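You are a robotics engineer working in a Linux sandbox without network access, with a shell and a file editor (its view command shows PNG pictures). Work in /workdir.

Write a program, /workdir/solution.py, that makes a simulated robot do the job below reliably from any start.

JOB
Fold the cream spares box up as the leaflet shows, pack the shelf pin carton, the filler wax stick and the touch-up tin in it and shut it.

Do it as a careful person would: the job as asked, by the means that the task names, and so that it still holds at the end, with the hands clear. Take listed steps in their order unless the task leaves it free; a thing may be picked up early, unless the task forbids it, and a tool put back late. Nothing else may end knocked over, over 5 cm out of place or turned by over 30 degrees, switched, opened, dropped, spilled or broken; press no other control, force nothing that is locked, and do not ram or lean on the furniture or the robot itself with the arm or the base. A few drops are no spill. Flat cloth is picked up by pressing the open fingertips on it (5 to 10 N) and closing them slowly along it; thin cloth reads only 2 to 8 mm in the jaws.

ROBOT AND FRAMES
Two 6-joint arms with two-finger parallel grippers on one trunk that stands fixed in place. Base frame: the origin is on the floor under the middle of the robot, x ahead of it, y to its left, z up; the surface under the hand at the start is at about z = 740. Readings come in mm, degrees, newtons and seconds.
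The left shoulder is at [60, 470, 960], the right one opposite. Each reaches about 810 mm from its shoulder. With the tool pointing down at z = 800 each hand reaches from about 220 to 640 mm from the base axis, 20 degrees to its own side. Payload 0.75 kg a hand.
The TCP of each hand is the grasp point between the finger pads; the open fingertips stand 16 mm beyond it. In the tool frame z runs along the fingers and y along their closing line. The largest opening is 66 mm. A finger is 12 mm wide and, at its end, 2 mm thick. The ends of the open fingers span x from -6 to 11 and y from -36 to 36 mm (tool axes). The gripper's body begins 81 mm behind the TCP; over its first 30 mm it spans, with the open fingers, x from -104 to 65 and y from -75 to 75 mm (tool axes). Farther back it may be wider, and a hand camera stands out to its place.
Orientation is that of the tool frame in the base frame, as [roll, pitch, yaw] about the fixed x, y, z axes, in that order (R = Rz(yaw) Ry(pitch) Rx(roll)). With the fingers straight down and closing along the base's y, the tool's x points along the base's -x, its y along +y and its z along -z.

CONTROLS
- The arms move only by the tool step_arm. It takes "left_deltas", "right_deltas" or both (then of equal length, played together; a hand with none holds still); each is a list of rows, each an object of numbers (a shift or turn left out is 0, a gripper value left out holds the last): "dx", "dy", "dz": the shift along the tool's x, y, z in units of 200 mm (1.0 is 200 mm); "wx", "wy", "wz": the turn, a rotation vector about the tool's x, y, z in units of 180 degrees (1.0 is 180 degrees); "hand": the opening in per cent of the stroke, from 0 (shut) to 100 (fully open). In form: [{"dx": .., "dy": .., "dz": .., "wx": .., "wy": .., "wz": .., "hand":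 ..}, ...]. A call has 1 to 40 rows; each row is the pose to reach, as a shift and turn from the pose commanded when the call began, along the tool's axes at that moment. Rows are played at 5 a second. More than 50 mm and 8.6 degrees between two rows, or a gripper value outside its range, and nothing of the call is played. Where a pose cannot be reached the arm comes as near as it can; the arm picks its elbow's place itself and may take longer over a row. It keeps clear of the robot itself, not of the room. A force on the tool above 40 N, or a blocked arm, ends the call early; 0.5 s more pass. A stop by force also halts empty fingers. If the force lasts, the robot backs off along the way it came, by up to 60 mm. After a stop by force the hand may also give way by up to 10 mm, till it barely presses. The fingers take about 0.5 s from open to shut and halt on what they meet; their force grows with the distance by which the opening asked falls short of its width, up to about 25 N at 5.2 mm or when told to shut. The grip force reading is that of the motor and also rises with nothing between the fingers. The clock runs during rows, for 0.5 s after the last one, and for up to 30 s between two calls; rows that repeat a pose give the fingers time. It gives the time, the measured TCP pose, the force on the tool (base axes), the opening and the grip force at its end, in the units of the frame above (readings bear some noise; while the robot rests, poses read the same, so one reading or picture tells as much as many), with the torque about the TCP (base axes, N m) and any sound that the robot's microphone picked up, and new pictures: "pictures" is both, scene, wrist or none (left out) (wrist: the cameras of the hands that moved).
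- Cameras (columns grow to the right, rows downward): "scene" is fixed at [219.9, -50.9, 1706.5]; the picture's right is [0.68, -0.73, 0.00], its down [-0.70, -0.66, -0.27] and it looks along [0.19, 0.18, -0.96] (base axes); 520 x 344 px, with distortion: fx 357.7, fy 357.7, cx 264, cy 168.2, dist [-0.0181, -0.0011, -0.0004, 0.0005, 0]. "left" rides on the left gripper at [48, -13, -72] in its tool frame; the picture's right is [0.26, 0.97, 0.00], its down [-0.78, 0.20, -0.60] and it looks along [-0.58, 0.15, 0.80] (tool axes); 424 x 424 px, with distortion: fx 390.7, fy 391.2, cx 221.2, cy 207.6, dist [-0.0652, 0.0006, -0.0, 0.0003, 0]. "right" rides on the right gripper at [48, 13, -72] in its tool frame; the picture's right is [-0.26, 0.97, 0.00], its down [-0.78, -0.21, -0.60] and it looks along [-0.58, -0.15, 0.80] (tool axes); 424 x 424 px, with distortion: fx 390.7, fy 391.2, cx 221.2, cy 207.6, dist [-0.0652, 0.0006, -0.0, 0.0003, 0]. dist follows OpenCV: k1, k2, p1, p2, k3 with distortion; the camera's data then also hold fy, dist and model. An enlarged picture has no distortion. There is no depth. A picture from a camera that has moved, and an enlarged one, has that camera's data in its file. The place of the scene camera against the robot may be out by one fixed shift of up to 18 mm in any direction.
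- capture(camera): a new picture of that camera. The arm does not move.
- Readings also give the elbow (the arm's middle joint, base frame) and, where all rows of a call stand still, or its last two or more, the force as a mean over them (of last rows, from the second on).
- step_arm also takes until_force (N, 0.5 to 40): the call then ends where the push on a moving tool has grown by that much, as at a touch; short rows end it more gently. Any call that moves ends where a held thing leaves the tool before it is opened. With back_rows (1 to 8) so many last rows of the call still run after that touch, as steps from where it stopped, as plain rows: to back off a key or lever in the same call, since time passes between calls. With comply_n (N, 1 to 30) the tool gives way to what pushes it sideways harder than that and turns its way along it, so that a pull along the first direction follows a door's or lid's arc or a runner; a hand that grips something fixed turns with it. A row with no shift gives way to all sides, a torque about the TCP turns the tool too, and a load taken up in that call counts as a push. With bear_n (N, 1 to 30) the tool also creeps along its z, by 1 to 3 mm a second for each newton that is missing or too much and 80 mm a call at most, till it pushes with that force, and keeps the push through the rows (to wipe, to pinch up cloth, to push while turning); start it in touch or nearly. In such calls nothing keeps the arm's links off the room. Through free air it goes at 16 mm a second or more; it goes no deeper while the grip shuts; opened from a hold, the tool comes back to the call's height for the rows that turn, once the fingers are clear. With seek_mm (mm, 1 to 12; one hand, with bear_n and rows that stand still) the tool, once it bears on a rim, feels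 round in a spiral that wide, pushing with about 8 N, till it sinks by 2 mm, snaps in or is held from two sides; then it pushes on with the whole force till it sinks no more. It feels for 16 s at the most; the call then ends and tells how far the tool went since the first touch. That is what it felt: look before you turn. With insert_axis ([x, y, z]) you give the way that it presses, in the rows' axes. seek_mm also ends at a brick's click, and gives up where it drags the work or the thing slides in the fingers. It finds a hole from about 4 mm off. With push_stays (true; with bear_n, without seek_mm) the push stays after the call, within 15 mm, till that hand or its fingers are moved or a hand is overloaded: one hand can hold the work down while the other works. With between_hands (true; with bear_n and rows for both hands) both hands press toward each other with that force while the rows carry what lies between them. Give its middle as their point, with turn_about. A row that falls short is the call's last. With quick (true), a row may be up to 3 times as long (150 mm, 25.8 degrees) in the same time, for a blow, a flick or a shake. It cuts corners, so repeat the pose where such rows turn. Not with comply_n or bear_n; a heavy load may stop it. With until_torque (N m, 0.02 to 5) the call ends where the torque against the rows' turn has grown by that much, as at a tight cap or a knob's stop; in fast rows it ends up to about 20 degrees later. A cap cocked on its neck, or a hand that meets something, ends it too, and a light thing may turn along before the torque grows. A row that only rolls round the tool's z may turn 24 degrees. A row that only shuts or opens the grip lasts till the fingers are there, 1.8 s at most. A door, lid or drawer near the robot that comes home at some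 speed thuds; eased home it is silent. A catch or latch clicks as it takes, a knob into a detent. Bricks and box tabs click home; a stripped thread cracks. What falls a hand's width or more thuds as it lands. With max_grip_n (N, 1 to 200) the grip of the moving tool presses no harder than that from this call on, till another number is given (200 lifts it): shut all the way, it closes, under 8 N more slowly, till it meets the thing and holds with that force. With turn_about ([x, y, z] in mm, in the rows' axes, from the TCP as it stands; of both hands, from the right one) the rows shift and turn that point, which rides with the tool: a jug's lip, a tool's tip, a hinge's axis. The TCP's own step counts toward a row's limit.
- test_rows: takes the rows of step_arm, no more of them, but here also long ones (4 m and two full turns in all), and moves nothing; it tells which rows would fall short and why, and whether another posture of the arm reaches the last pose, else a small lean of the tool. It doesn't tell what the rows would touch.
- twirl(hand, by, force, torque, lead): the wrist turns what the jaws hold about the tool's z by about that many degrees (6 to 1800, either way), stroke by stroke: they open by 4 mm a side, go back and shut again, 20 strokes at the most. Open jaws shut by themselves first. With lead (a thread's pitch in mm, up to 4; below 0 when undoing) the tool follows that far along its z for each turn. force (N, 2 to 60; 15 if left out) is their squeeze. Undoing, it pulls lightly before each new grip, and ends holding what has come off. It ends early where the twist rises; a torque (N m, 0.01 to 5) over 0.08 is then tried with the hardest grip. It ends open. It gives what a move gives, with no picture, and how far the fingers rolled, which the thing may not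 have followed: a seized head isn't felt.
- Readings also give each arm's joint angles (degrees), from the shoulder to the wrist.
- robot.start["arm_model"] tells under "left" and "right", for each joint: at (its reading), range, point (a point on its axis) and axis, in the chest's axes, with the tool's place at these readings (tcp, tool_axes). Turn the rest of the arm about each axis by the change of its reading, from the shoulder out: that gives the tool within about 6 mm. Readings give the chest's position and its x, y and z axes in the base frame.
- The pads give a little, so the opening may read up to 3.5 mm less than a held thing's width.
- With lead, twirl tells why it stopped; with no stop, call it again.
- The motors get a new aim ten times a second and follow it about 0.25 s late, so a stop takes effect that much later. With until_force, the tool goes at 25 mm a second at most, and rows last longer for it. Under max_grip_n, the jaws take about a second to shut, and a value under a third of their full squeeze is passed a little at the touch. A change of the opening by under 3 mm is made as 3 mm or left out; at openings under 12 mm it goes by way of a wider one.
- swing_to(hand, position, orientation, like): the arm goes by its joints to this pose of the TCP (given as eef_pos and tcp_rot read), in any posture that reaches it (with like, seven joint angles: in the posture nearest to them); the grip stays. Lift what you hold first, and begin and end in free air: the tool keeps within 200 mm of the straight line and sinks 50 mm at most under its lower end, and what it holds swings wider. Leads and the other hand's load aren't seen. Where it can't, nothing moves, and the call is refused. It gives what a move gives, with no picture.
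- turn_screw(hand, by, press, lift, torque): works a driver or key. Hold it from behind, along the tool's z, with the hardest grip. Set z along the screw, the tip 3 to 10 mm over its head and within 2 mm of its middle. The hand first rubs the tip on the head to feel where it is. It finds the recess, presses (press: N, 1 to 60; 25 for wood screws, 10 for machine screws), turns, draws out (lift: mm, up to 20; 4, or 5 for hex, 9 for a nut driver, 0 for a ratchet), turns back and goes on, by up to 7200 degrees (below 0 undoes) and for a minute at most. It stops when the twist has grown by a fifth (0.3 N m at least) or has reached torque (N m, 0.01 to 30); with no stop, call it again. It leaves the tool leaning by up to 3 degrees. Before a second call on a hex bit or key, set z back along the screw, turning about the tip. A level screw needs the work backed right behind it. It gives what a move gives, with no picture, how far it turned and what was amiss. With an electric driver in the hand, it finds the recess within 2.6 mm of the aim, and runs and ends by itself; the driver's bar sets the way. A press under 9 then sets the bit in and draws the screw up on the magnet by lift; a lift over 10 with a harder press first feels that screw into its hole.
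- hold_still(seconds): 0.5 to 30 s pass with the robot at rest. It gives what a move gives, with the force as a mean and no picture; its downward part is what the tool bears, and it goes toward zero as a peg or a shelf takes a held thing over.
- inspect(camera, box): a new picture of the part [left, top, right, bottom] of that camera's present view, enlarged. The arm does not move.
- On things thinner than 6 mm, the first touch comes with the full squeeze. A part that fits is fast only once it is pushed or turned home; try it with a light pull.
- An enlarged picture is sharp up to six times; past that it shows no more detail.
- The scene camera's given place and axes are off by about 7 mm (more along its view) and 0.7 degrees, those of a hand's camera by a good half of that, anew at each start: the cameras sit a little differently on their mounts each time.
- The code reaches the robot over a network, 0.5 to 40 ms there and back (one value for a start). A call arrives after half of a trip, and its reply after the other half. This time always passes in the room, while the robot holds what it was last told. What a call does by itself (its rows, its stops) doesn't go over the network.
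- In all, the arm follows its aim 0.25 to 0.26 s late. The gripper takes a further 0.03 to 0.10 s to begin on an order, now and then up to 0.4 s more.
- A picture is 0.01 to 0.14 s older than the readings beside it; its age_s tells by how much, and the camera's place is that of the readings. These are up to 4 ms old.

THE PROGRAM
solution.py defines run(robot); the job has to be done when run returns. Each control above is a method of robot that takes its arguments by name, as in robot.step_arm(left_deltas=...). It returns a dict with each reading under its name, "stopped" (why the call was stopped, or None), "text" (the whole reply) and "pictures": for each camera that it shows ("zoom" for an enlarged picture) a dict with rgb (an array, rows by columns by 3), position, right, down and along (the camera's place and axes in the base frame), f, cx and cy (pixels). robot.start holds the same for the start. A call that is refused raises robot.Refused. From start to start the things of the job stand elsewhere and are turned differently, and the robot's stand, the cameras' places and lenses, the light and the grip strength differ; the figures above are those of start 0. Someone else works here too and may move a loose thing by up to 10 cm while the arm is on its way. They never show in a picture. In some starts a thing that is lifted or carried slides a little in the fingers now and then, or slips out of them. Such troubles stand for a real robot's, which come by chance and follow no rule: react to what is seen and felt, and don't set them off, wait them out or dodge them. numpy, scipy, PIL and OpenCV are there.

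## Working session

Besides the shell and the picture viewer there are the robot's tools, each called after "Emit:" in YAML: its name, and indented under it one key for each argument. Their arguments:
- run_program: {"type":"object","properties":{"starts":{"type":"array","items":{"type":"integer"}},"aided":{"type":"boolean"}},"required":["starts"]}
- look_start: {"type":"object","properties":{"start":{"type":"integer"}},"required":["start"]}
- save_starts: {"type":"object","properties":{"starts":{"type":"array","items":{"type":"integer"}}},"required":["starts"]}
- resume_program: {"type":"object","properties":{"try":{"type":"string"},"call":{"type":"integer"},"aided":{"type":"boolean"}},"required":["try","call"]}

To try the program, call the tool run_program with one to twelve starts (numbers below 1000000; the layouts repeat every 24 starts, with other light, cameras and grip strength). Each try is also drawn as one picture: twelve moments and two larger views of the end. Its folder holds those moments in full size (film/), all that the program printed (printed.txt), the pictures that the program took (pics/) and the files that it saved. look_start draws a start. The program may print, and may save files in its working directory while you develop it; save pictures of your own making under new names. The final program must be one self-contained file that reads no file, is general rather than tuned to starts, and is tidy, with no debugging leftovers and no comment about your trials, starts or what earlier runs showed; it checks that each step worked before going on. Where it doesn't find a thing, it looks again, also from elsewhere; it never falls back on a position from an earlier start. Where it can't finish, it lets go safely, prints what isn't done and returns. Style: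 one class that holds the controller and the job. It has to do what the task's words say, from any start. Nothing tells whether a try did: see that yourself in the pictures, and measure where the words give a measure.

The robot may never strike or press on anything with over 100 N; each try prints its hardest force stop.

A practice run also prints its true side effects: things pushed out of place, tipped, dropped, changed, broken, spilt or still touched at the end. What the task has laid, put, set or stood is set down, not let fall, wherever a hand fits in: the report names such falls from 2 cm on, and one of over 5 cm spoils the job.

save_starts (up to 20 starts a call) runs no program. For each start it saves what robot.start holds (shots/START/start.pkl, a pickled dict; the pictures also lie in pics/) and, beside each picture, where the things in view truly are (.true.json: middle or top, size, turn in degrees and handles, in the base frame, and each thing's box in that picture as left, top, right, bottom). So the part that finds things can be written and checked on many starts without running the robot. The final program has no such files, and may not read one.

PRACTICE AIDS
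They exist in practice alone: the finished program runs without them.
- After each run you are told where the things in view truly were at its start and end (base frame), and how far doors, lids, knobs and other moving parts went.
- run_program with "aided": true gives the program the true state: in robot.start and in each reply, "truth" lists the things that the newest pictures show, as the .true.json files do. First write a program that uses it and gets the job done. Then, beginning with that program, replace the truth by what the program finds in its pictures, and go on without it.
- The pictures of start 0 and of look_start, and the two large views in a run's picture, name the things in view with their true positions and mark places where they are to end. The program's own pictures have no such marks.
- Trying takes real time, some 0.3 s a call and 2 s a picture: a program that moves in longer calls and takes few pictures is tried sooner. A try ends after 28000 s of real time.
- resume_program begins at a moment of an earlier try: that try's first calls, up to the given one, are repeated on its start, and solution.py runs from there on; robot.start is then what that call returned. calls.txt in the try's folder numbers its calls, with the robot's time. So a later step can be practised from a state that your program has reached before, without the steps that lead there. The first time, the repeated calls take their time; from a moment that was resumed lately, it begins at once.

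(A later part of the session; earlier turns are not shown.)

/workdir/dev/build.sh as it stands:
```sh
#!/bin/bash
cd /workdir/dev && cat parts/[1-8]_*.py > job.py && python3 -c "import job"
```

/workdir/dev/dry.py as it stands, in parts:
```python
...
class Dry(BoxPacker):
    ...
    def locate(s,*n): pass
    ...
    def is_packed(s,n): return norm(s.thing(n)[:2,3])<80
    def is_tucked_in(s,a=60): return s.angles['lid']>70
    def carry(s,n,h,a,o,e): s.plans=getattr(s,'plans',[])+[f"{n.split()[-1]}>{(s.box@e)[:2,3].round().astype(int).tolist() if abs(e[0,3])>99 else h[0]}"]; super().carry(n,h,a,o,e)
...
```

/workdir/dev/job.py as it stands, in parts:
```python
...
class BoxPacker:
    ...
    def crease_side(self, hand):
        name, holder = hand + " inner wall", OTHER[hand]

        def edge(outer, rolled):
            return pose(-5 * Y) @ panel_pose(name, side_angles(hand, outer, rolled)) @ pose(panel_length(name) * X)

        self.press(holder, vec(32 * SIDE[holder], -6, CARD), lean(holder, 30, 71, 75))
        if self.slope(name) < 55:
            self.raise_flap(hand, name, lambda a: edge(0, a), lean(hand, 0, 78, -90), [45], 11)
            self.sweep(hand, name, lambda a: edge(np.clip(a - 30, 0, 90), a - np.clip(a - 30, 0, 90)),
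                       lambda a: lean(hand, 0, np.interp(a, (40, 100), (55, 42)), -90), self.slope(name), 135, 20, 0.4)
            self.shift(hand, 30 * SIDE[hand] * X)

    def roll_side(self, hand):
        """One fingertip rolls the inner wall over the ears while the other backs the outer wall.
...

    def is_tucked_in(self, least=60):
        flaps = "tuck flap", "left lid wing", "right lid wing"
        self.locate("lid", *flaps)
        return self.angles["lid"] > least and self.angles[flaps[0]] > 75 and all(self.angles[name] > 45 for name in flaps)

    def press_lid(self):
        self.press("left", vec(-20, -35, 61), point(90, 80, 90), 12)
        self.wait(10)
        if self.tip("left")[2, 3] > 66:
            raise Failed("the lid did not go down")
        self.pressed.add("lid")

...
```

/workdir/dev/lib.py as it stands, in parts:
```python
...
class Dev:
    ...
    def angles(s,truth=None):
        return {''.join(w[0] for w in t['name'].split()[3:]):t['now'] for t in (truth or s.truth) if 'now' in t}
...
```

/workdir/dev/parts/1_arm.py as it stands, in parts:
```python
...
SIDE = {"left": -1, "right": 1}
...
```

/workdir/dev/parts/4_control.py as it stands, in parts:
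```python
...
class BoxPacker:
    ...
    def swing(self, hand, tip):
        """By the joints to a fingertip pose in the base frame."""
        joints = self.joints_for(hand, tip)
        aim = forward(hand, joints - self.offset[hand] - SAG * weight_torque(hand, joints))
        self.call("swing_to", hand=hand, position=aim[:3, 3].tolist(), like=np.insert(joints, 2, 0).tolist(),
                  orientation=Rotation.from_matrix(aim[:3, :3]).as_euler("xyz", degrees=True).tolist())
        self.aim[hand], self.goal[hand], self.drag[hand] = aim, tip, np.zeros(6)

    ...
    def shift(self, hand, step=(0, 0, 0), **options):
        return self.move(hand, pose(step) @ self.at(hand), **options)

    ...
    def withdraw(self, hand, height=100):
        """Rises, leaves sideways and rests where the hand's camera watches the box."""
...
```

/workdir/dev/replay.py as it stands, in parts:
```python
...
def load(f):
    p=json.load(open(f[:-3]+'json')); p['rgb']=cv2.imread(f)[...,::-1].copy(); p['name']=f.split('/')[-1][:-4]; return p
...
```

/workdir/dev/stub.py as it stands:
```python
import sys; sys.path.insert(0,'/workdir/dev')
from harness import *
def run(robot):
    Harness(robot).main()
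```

```bash
cd /workdir/dev && python3 - <<'EOF'
import json,ed
for n in range(24): print(n,[round(x) for x in json.load(open(f'/workdir/shots/{n}/pics/000_scene.json'))['position']],end='; ')
ed.sub('7_fold','''            self.shift(hand, 30 * SIDE[hand] * X)
''','''            self.shift(hand, 30 * SIDE[hand] * X)
            self.withdraw(hand)
''')
ed.cut('7_fold','    def is_tucked_in','    def press_lid','''    def is_tucked_in(self, least=60):
        """A wing that has stayed outside lies flat on the wall's top; at a steeper angle it is in the box."""
        wings = [hand + " lid wing" for hand in SIDE]
        self.locate("lid", "tuck flap", *wings)
        return self.angles["lid"] > least and self.angles["tuck flap"] > 75 and all(self.angles[w] > 10 for w in wings)

''')
EOF
echo; python3 dry.py '[18]' 'side' 8 | cut -c1-220 > ../tmp/before.txt; ./build.sh; python3 dry.py '[18]' 'side' 8 | cut -c1-220 > ../tmp/after.txt; diff ../tmp/before.txt ../tmp/after.txt; cat ../tmp/after.txt; sed -n '60,80p' dry.py
```

```text
0 [220, -51, 1706]; 1 [282, -74, 1776]; 2 [184, -229, 1705]; 3 [99, -175, 1742]; 4 [123, -84, 1728]; 5 [-23, -22, 1740]; 6 [-4, 56, 1695]; 7 [230, 68, 1755]; 8 [53, 55, 1676]; 9 [120, -174, 1675]; 10 [125, 199, 1743]; 11 [86, 100, 1729]; 12 [137, 145, 1693]; 13 [99, 189, 1734]; 14 [281, 0, 1757]; 15 [165, -246, 2042]; 16 [119, 109, 1769]; 17 [265, -61, 1720]; 18 [203, -134, 1743]; 19 [198, -345, 1718]; 20 [184, 207, 1739]; 21 [47, 175, 1718]; 22 [118, -37, 1815]; 23 [100, 262, 1734]; 
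4c4
<    roll_side/hover/travel r.d405-tuck flap=6 r.finger-right front ear=0
---
>    fold_side/roll_side/hover r.d405-tuck flap=6 r.finger-right front ear=0
18 carton>[330, 340] stick>[490, 340] tin>[330, -340] carton>l stick>l tin>r 
   fold_side/lift_back_wall/take_back_ear r.d405-tuck flap=6
   fold_side/lift_back_wall r.d405-tuck flap=6 r.finger-right front ear=0
   fold_side/roll_side/hover r.d405-tuck flap=6 r.finger-right front ear=0
   fold_side/roll_side r.d405-tuck flap=6 r.finger-right front ear=0 l.finger-left wall top=1 l.finger-left outer wall=1 r.finger-right outer wall=1 r.finger-right wall top=1
   fold_side/pinch_side l.finger-left outer wall=-1 r.d405-tuck flap=3 r.finger-right front ear=-1 l.finger-left inner wall=-1 l.finger-left front ear=-1 r.finger-right outer wall=0 r.finger-right inner wall=3
   seat_side/press/hover r.d405-tuck flap=3 r.finger-right front ear=1
   press/hover/travel r.d405-tuck flap=3 r.finger-right front ear=1
   fold_side/seat_side/press r.d405-tuck flap=3 r.finger-right front ear=1
   fold_side/seat_side/unpress r.d405-tuck flap=3 r.finger-right front ear=1
   fold_side r.d405-tuck flap=3 r.finger-right front ear=1
        if only:
            c=d.check; d.check=lambda *a:c(*a) if re.search(only,where(9)) else None
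        import io,contextlib; o=io.StringIO()
        with contextlib.redirect_stdout(o): d.work()
        print(n,*getattr(d,"plans",[]),o.getvalue().replace('The box is folded, packed and shut.','').strip()[:150])
        for k,v in d.out.items(): print('  ',k,' '.join(f'{a}={b}' for a,b in v.items()))
```

```bash
cd /workdir; python3 - <<'EOF'
import json,glob
seen={}
for f in glob.glob('runs/*/pics/000_scene.json'):
    n=int(f.split('start')[1].split('/')[0]); p=json.load(open(f)); seen[n]=[round(x) for x in p['position']],round(p['f'])
print(len(seen))
for n,(p,f) in sorted(seen.items()):
    if abs(p[1])>350 or not -100<p[0]<350 or not 1650<p[2]<1900: print(n,p,f)
EOF
du -sh shots runs; df -h . | tail -1
```

```text
60
15 [165, -246, 2042] 459
244 [35, -354, 2028] 459
248 [23, 52, 2034] 459
252 [14, -13, 2050] 459
273 [64, -45, 2044] 459
280 [75, 189, 2118] 459
283 [15, -246, 2062] 459
286 [-74, 8, 2123] 459
287 [-72, 259, 2055] 400
1202 [30, -416, 1993] 459
1207 [12, -32, 2077] 459
2411 [-69, 191, 2036] 459
2417 [12, -84, 2022] 459
2419 [176, -814, 1323] 445
2422 [150, -1074, 1601] 459
2423 [52, 47, 2113] 447
60M	shots
6.8G	runs
/dev/vda        252G  8.3G   73G  11% /
```

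Emit:
save_starts:
  starts: [5000,5001,5002,5003,5004,5005,5006,5007,5008,5009,5010,5011,5012,5013,5014,5015,5016,5017,5018,5019]

```text
shots/5000: start.pkl, pics/000_scene.true.json, pics/000_right.true.json, pics/000_left.true.json
shots/5001: start.pkl, pics/000_scene.true.json, pics/000_right.true.json, pics/000_left.true.json
shots/5002: start.pkl, pics/000_scene.true.json, pics/000_right.true.json, pics/000_left.true.json
shots/5003: start.pkl, pics/000_scene.true.json, pics/000_right.true.json, pics/000_left.true.json
shots/5004: start.pkl, pics/000_scene.true.json, pics/000_right.true.json, pics/000_left.true.json
shots/5005: start.pkl, pics/000_scene.true.json, pics/000_right.true.json, pics/000_left.true.json
shots/5006: start.pkl, pics/000_scene.true.json, pics/000_right.true.json, pics/000_left.true.json
shots/5007: start.pkl, pics/000_scene.true.json, pics/000_right.true.json, pics/000_left.true.json
shots/5008: start.pkl, pics/000_scene.true.json, pics/000_right.true.json, pics/000_left.true.json
shots/5009: start.pkl, pics/000_scene.true.json, pics/000_right.true.json, pics/000_left.true.json
shots/5010: start.pkl, pics/000_scene.true.json, pics/000_right.true.json, pics/000_left.true.json
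shots/5011: start.pkl, pics/000_scene.true.json, pics/000_right.true.json, pics/000_left.true.json
shots/5012: start.pkl, pics/000_scene.true.json, pics/000_right.true.json, pics/000_left.true.json
shots/5013: start.pkl, pics/000_scene.true.json, pics/000_right.true.json, pics/000_left.true.json
shots/5014: start.pkl, pics/000_scene.true.json, pics/000_right.true.json, pics/000_left.true.json
shots/5015: start.pkl, pics/000_scene.true.json, pics/000_right.true.json, pics/000_left.true.json
shots/5016: start.pkl, pics/000_scene.true.json, pics/000_right.true.json, pics/000_left.true.json
shots/5017: start.pkl, pics/000_scene.true.json, pics/000_right.true.json, pics/000_left.true.json
shots/5018: start.pkl, pics/000_scene.true.json, pics/000_right.true.json, pics/000_left.true.json
shots/5019: start.pkl, pics/000_scene.true.json, pics/000_right.true.json, pics/000_left.true.json
```

Emit:
save_starts:
  starts: [5020,5021,5022,5023,5024,5025,5026,5027,5028,5029,5030,5031,5032,5033,5034,5035,5036,5037,5038,5039]

```text
shots/5020: start.pkl, pics/000_scene.true.json, pics/000_right.true.json, pics/000_left.true.json
shots/5021: start.pkl, pics/000_scene.true.json, pics/000_right.true.json, pics/000_left.true.json
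shots/5022: start.pkl, pics/000_scene.true.json, pics/000_right.true.json, pics/000_left.true.json
shots/5023: start.pkl, pics/000_scene.true.json, pics/000_right.true.json, pics/000_left.true.json
shots/5024: start.pkl, pics/000_scene.true.json, pics/000_right.true.json, pics/000_left.true.json
shots/5025: start.pkl, pics/000_scene.true.json, pics/000_right.true.json, pics/000_left.true.json
shots/5026: start.pkl, pics/000_scene.true.json, pics/000_right.true.json, pics/000_left.true.json
shots/5027: start.pkl, pics/000_scene.true.json, pics/000_right.true.json, pics/000_left.true.json
shots/5028: start.pkl, pics/000_scene.true.json, pics/000_right.true.json, pics/000_left.true.json
shots/5029: start.pkl, pics/000_scene.true.json, pics/000_right.true.json, pics/000_left.true.json
shots/5030: start.pkl, pics/000_scene.true.json, pics/000_right.true.json, pics/000_left.true.json
shots/5031: start.pkl, pics/000_scene.true.json, pics/000_right.true.json, pics/000_left.true.json
shots/5032: start.pkl, pics/000_scene.true.json, pics/000_right.true.json, pics/000_left.true.json
shots/5033: start.pkl, pics/000_scene.true.json, pics/000_right.true.json, pics/000_left.true.json
shots/5034: start.pkl, pics/000_scene.true.json, pics/000_right.true.json, pics/000_left.true.json
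shots/5035: start.pkl, pics/000_scene.true.json, pics/000_right.true.json, pics/000_left.true.json
shots/5036: start.pkl, pics/000_scene.true.json, pics/000_right.true.json, pics/000_left.true.json
shots/5037: start.pkl, pics/000_scene.true.json, pics/000_right.true.json, pics/000_left.true.json
shots/5038: start.pkl, pics/000_scene.true.json, pics/000_right.true.json, pics/000_left.true.json
shots/5039: start.pkl, pics/000_scene.true.json, pics/000_right.true.json, pics/000_left.true.json
```

Emit:
save_starts:
  starts: [71040,71041,71042,71043,71044,71045,71046,71047,71048,71049,71050,71051,71052,71053,71054,71055,71056,71057,71058,71059]

```text
shots/71040: start.pkl, pics/000_scene.true.json, pics/000_right.true.json, pics/000_left.true.json
shots/71041: start.pkl, pics/000_scene.true.json, pics/000_right.true.json, pics/000_left.true.json
shots/71042: start.pkl, pics/000_scene.true.json, pics/000_right.true.json, pics/000_left.true.json
shots/71043: start.pkl, pics/000_scene.true.json, pics/000_right.true.json, pics/000_left.true.json
shots/71044: start.pkl, pics/000_scene.true.json, pics/000_right.true.json, pics/000_left.true.json
shots/71045: start.pkl, pics/000_scene.true.json, pics/000_right.true.json, pics/000_left.true.json
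shots/71046: start.pkl, pics/000_scene.true.json, pics/000_right.true.json, pics/000_left.true.json
shots/71047: start.pkl, pics/000_scene.true.json, pics/000_right.true.json, pics/000_left.true.json
shots/71048: start.pkl, pics/000_scene.true.json, pics/000_right.true.json, pics/000_left.true.json
shots/71049: start.pkl, pics/000_scene.true.json, pics/000_right.true.json, pics/000_left.true.json
shots/71050: start.pkl, pics/000_scene.true.json, pics/000_right.true.json, pics/000_left.true.json
shots/71051: start.pkl, pics/000_scene.true.json, pics/000_right.true.json, pics/000_left.true.json
shots/71052: start.pkl, pics/000_scene.true.json, pics/000_right.true.json, pics/000_left.true.json
shots/71053: start.pkl, pics/000_scene.true.json, pics/000_right.true.json, pics/000_left.true.json
shots/71054: start.pkl, pics/000_scene.true.json, pics/000_right.true.json, pics/000_left.true.json
shots/71055: start.pkl, pics/000_scene.true.json, pics/000_right.true.json, pics/000_left.true.json
shots/71056: start.pkl, pics/000_scene.true.json, pics/000_right.true.json, pics/000_left.true.json
shots/71057: start.pkl, pics/000_scene.true.json, pics/000_right.true.json, pics/000_left.true.json
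shots/71058: start.pkl, pics/000_scene.true.json, pics/000_right.true.json, pics/000_left.true.json
shots/71059: start.pkl, pics/000_scene.true.json, pics/000_right.true.json, pics/000_left.true.json
```

Emit:
save_starts:
  starts: [830060,830061,830062,830063,830064,830065,830066,830067,830068,830069,830070,830071,830072,830073,830074,830075,830076,830077,830078,830079]

```text
shots/830060: start.pkl, pics/000_scene.true.json, pics/000_right.true.json, pics/000_left.true.json
shots/830061: start.pkl, pics/000_scene.true.json, pics/000_right.true.json, pics/000_left.true.json
shots/830062: start.pkl, pics/000_scene.true.json, pics/000_right.true.json, pics/000_left.true.json
shots/830063: start.pkl, pics/000_scene.true.json, pics/000_right.true.json, pics/000_left.true.json
shots/830064: start.pkl, pics/000_scene.true.json, pics/000_right.true.json, pics/000_left.true.json
shots/830065: start.pkl, pics/000_scene.true.json, pics/000_right.true.json, pics/000_left.true.json
shots/830066: start.pkl, pics/000_scene.true.json, pics/000_right.true.json, pics/000_left.true.json
shots/830067: start.pkl, pics/000_scene.true.json, pics/000_right.true.json, pics/000_left.true.json
shots/830068: start.pkl, pics/000_scene.true.json, pics/000_right.true.json, pics/000_left.true.json
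shots/830069: start.pkl, pics/000_scene.true.json, pics/000_right.true.json, pics/000_left.true.json
shots/830070: start.pkl, pics/000_scene.true.json, pics/000_right.true.json, pics/000_left.true.json
shots/830071: start.pkl, pics/000_scene.true.json, pics/000_right.true.json, pics/000_left.true.json
shots/830072: start.pkl, pics/000_scene.true.json, pics/000_right.true.json, pics/000_left.true.json
shots/830073: start.pkl, pics/000_scene.true.json, pics/000_right.true.json, pics/000_left.true.json
shots/830074: start.pkl, pics/000_scene.true.json, pics/000_right.true.json, pics/000_left.true.json
shots/830075: start.pkl, pics/000_scene.true.json, pics/000_right.true.json, pics/000_left.true.json
shots/830076: start.pkl, pics/000_scene.true.json, pics/000_right.true.json, pics/000_left.true.json
shots/830077: start.pkl, pics/000_scene.true.json, pics/000_right.true.json, pics/000_left.true.json
shots/830078: start.pkl, pics/000_scene.true.json, pics/000_right.true.json, pics/000_left.true.json
shots/830079: start.pkl, pics/000_scene.true.json, pics/000_right.true.json, pics/000_left.true.json
```

```bash
cd /workdir && cat > dev/cams.py <<'EOF'
import json,glob
seen={}
for f in glob.glob('/workdir/shots/*/pics/000_scene.json'):
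    n=int(f.split('/')[3]); p=json.load(open(f)); seen[n]=[round(x) for x in p['position']],round(p['f'])
print(len(seen),'high',sum(p[2]>1900 for p,f in seen.values()))
for n,(p,f) in sorted(seen.items()):
    if abs(p[1])>420 or not -100<p[0]<350 or not 1640<p[2]<2150: print(n,n%24,p,f)
EOF
python3 dev/cams.py
```

```text
106 high 21
5001 9 [307, -748, 1122] 444
5010 18 [-102, 38, 2024] 459
5011 19 [304, -675, 1535] 340
5015 23 [-137, 167, 2043] 420
71047 7 [41, 433, 2028] 428
```

Emit:
save_starts:
  starts: [300,301,302,303,304,305,306,307,308,309,310,311,312,313,314,315,316,317,318,319]

```text
shots/300: start.pkl, pics/000_scene.true.json, pics/000_right.true.json, pics/000_left.true.json
shots/301: start.pkl, pics/000_scene.true.json, pics/000_right.true.json, pics/000_left.true.json
shots/302: start.pkl, pics/000_scene.true.json, pics/000_right.true.json, pics/000_left.true.json
shots/303: start.pkl, pics/000_scene.true.json, pics/000_right.true.json, pics/000_left.true.json
shots/304: start.pkl, pics/000_scene.true.json, pics/000_right.true.json, pics/000_left.true.json
shots/305: start.pkl, pics/000_scene.true.json, pics/000_right.true.json, pics/000_left.true.json
shots/306: start.pkl, pics/000_scene.true.json, pics/000_right.true.json, pics/000_left.true.json
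shots/307: start.pkl, pics/000_scene.true.json, pics/000_right.true.json, pics/000_left.true.json
shots/308: start.pkl, pics/000_scene.true.json, pics/000_right.true.json, pics/000_left.true.json
shots/309: start.pkl, pics/000_scene.true.json, pics/000_right.true.json, pics/000_left.true.json
shots/310: start.pkl, pics/000_scene.true.json, pics/000_right.true.json, pics/000_left.true.json
shots/311: start.pkl, pics/000_scene.true.json, pics/000_right.true.json, pics/000_left.true.json
shots/312: start.pkl, pics/000_scene.true.json, pics/000_right.true.json, pics/000_left.true.json
shots/313: start.pkl, pics/000_scene.true.json, pics/000_right.true.json, pics/000_left.true.json
shots/314: start.pkl, pics/000_scene.true.json, pics/000_right.true.json, pics/000_left.true.json
shots/315: start.pkl, pics/000_scene.true.json, pics/000_right.true.json, pics/000_left.true.json
shots/316: start.pkl, pics/000_scene.true.json, pics/000_right.true.json, pics/000_left.true.json
shots/317: start.pkl, pics/000_scene.true.json, pics/000_right.true.json, pics/000_left.true.json
shots/318: start.pkl, pics/000_scene.true.json, pics/000_right.true.json, pics/000_left.true.json
shots/319: start.pkl, pics/000_scene.true.json, pics/000_right.true.json, pics/000_left.true.json
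```

Emit:
save_starts:
  starts: [331,355,379,403,427,451,334,358,382,406,430,454,321,345,369,393,417,441,335,359]

```text
shots/331: start.pkl, pics/000_scene.true.json, pics/000_right.true.json, pics/000_left.true.json
shots/355: start.pkl, pics/000_scene.true.json, pics/000_right.true.json, pics/000_left.true.json
shots/379: start.pkl, pics/000_scene.true.json, pics/000_right.true.json, pics/000_left.true.json
shots/403: start.pkl, pics/000_scene.true.json, pics/000_right.true.json, pics/000_left.true.json
shots/427: start.pkl, pics/000_scene.true.json, pics/000_right.true.json, pics/000_left.true.json
shots/451: start.pkl, pics/000_scene.true.json, pics/000_right.true.json, pics/000_left.true.json
shots/334: start.pkl, pics/000_scene.true.json, pics/000_right.true.json, pics/000_left.true.json
shots/358: start.pkl, pics/000_scene.true.json, pics/000_right.true.json, pics/000_left.true.json
shots/382: start.pkl, pics/000_scene.true.json, pics/000_right.true.json, pics/000_left.true.json
shots/406: start.pkl, pics/000_scene.true.json, pics/000_right.true.json, pics/000_left.true.json
shots/430: start.pkl, pics/000_scene.true.json, pics/000_right.true.json, pics/000_left.true.json
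shots/454: start.pkl, pics/000_scene.true.json, pics/000_right.true.json, pics/000_left.true.json
shots/321: start.pkl, pics/000_scene.true.json, pics/000_right.true.json, pics/000_left.true.json
shots/345: start.pkl, pics/000_scene.true.json, pics/000_right.true.json, pics/000_left.true.json
shots/369: start.pkl, pics/000_scene.true.json, pics/000_right.true.json, pics/000_left.true.json
shots/393: start.pkl, pics/000_scene.true.json, pics/000_right.true.json, pics/000_left.true.json
shots/417: start.pkl, pics/000_scene.true.json, pics/000_right.true.json, pics/000_left.true.json
shots/441: start.pkl, pics/000_scene.true.json, pics/000_right.true.json, pics/000_left.true.json
shots/335: start.pkl, pics/000_scene.true.json, pics/000_right.true.json, pics/000_left.true.json
shots/359: start.pkl, pics/000_scene.true.json, pics/000_right.true.json, pics/000_left.true.json
```

```bash
cd /workdir && python3 dev/cams.py; python3 - <<'EOF'
import json,glob
from PIL import Image,ImageDraw
fs=[f for f in sorted(glob.glob('shots/*/pics/000_scene.json')) if json.load(open(f))['position'][2]<1640 or abs(json.load(open(f))['position'][1])>500]
W=Image.new('RGB',(520*3,344*((len(fs)+2)//3)))
for k,f in enumerate(fs):
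    i=Image.open(f[:-4]+'png').convert('RGB'); ImageDraw.Draw(i).text((3,3),f.split('/')[1],fill=(0,255,0)); W.paste(i,(k%3*520,k//3*344))
W.save('tmp/a.png')
EOF
```

```text
146 high 27
317 5 [-56, -382, 1640] 372
321 9 [315, -766, 1036] 459
358 22 [-177, -868, 2263] 459
5001 9 [307, -748, 1122] 444
5010 18 [-102, 38, 2024] 459
5011 19 [304, -675, 1535] 340
5015 23 [-137, 167, 2043] 420
71047 7 [41, 433, 2028] 428
```

View /workdir/tmp/a.png

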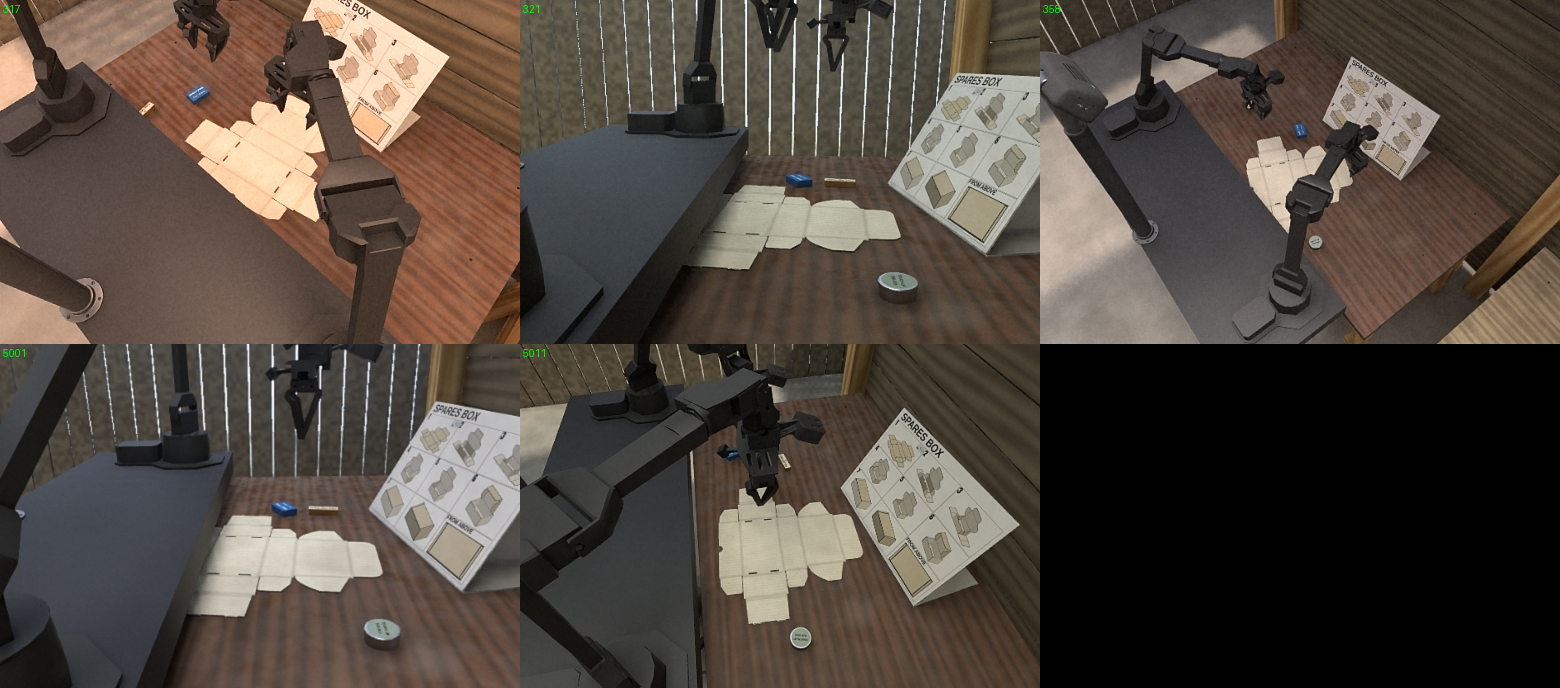

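```bash
cd /workdir; cp dev/stub.py solution.py; cat dev/parts/6_things.py; cat dev/l.sh
```

```text
    # ---- moving the things
    def room(self, hand, tip, opening, obstacles):
        """How much a fingertip pose and the way down to it have to spare, in mm or degrees, in each respect."""
        body, fingers = apply(tip, GRIPPER_BODY), apply(tip, finger_points(opening, range(0, 60, 3)))
        tcp, (x, _, z) = self.box @ tip @ inv(TIP), apply(self.box, np.vstack([body, fingers])).T
        joints, reach = solve(hand, tcp), stretch(hand, tcp)
        gaps = [obstacles.query(np.vstack([points, points + 50 * Z]), distance_upper_bound=25)[0].min() - margin
                for points, margin in ((body, 10), (fingers, 2.5))]
        return np.r_[585 - reach, reach - 190, joints - JOINT_LOW - 5, JOINT_HIGH - joints - 5, joints[4] - 15,
                     np.maximum(x - 182, z - 840).min(),
                     (max(self.far, tcp[0, 3] + 40) + 0.7 * (z - TABLE) - x).min(), 3 * min(gaps)]

    def plan_transfer(self, name, places, slants):
        """The hand, its hold on the thing, its opening and the place that leave the most room, if any will do."""
        others = [other for other in self.things if other != name and norm(self.thing(other)[:2, 3]) > 100]
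        cloud = np.vstack([apply(frame, panel_points(panel)) for panel, frame in panel_poses(self.angles).items()]
                          + [apply(self.thing(other), thing_points(other)) for other in others])
        obstacles, width = cKDTree(cloud[cloud[:, 2] > CARD]), THINGS[name][0][1]
        least, best = np.inf, None
        for hand, heading, (tilt, cant), slack in product(SIDE, range(0, 360, 30 if is_round(name) else 180), slants, (24, 10)):
            opening = min(width + slack, 66)
            hold = standing((2.5 if cant else 4) * Z, point(heading, 90 - tilt, 180) @ turn(X, cant), opening)
            taking = np.r_[self.room(hand, self.thing(name) @ hold, opening, obstacles), slack - 8, 20 - abs(cant),
                           5 * (13 - hold[2, 3])]
            for place in places if taking.min() > 0 else []:
                place = place @ pose(rotation=turn(Z, -heading))
                room = np.r_[taking, self.room(hand, place @ hold, width + 4, obstacles)]
                cost = np.exp(-room / 10).sum() + norm((place - self.thing(name))[:3, 3]) / 1000
                if room.min() > 0 and cost < least:
                    least, best = cost, (hand, hold, opening, place)
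        return best

    def has_stayed(self, name, hand):
        """Looks at a thing with the hand's camera, and tells whether it is about where it was last seen."""
        seen = self.things[name]
        if not self.spot_thing(name, hand, seen[:, 3], 130):
            self.withdraw(hand)
            self.find_thing(name)
            return False
        now = self.things[name]
        self.things[name] = now = pose(now[:3, 3], seen[:3, :3] if is_round(name) else
                                       axes(Z, now[:3, 0] * np.sign(now[:3, 0] @ seen[:3, 0])))
        return abs(apply(now - seen, [30 * X, -30 * X])).max() < 12

    def transfer(self, name, places, slants):
        """Takes a thing to the handiest of these places, if there is a way to."""
        for _ in range(4):
            plan = self.plan_transfer(name, places, slants)
            if plan is None:
                return False
            hand, hold, opening, place = plan
            self.hover(hand, self.thing(name) @ hold @ pose(20 * X), 80)
            if self.has_stayed(name, hand):
                self.move(hand, pose(60 * Z) @ self.thing(name) @ hold, pose(25 * Z) @ self.thing(name) @ hold)
                if self.has_stayed(name, hand):
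                    self.carry(name, hand, self.thing(name) @ hold, opening, place @ hold)
                    self.things[name] = self.box @ place
                    return True
            self.withdraw(hand)
        raise Failed(f"the {name} was not where it had been seen")

    def carry(self, name, hand, start, opening, end):
        """Grips a thing gently at one fingertip pose and sets it down at another; on trouble it is put back."""
        width = THINGS[name][0][1]
        self.move(hand, self.at(hand), pose(24 * Z) @ start, grip=opening)
        self.move(hand, start, speed=40)
        self.move(hand, start, start, start, grip=0, max_grip_n=8)
        if abs(self.opening(hand) - width) > 7:
            raise Failed(f"the fingers missed the {name}")
        self.load[hand] = width
        lift = pose((80 if max(self.angles.values()) > 10 else 28) * Z)
        try:
            self.move(hand, lift @ start, speed=100)
            self.travel(hand, self.gate(hand, lift @ end) if norm(end[:2, 3]) < 100 else lift @ end)
            self.move(hand, lift @ end, pose(8 * Z) @ end, speed=110)
            self.move(hand, pose(-Z) @ end, speed=20)
        except Failed:
            if self.opening(hand) > width - 8:
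                self.hover(hand, start, (lift @ start)[2, 3])
                self.move(hand, start, speed=40)
            raise
        finally:
            self.load[hand] = 0.0
        self.shift(hand, grip=width + 4, max_grip_n=200)
        self.shift(hand, 20 * Z, speed=50)

    def work_area(self):
        """The outlines that the blank will cover on its way, each with the margin to be kept round it."""
        def hull(*frames):
            return cv2.convexHull(np.vstack([OUTLINE @ f[:2, :2].T + f[:2, 3] for f in frames]).astype(np.float32))

        return [(hull(square(FLAT_X), square(FRONT_X)), 45)] + [
            (hull(blend(self.box, square(FLAT_X), share)), 0) for share in np.linspace(0.2, 1, 5)]

    def space_at(self, name, frame):
        """How far a thing at this frame is from being in the way."""
        corners = cv2.convexHull(apply(frame, thing_points(name))[:, :2].astype(np.float32))[:, 0]
        return min(-cv2.pointPolygonTest(outline, corner.tolist(), True) - margin
                   for outline, margin in self.work_area() for corner in corners)

    def set_aside(self, name):
        side, places = "left" if self.things[name][1, 3] > 0 else "right", []
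        others = [frame[:3, 3] for other, frame in self.things.items() if other != name]
        for spot in self.free_spots(lattice((330, 300, TABLE), (530, 420, TABLE), 40) * vec(1, -SIDE[side], 1)):
            frames = [pose(spot, turn(Z, yaw) @ axes(Z, spot - shoulder(side))) for yaw in (-90, 90)]
            if self.space_at(name, frames[0]) > 15 and all(norm(spot - o) > 100 for o in others):
                places += [inv(self.box) @ frame for frame in frames]
        return self.transfer(name, places, list(product((-40, -20, 0, 20, 40), (-15, 0, 15))))

    def is_clear(self, name):
        self.locate()
        for other in THINGS:
            if other == name or other not in self.things:
                self.find_thing(other)
        return self.space_at(name, self.things[name]) > 0

    def pack(self, name):
        """A thing that cannot go straight in is first laid handier, or the tray is drawn away from it."""
        place = pose((THINGS[name][1], 4, CARD), turn(Z, 90))
        if not (self.transfer(name, [place], [(18, 0)]) or self.set_aside(name)):
            hand = "right" if self.thing(name)[0, 3] < 0 else "left"
            self.carry_tray(hand, square(TRAY_X) @ pose(45 * SIDE[hand] * X))

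    def is_packed(self, name):
        self.locate()
        view = self.view("scene", apply(self.box, RIMS["base"]))
        place, score = match_thing(view, name, self.box @ pose(CARD * Z), (70, 36))
        self.matched(name, "box", place, score)  # DEV
        return score > (0.06 if norm(self.thing(name)[:2, 3]) < 70 else 0.13)

#!/bin/bash
N=$(ls /workdir/runs | tail -1 | cut -c1-3); for D in $(ls -dv /workdir/runs/${3:-$N}_*); do echo == $D; grep -E "${2:-.}" $D/log.txt | cut -c1-${1:-220}; done
```

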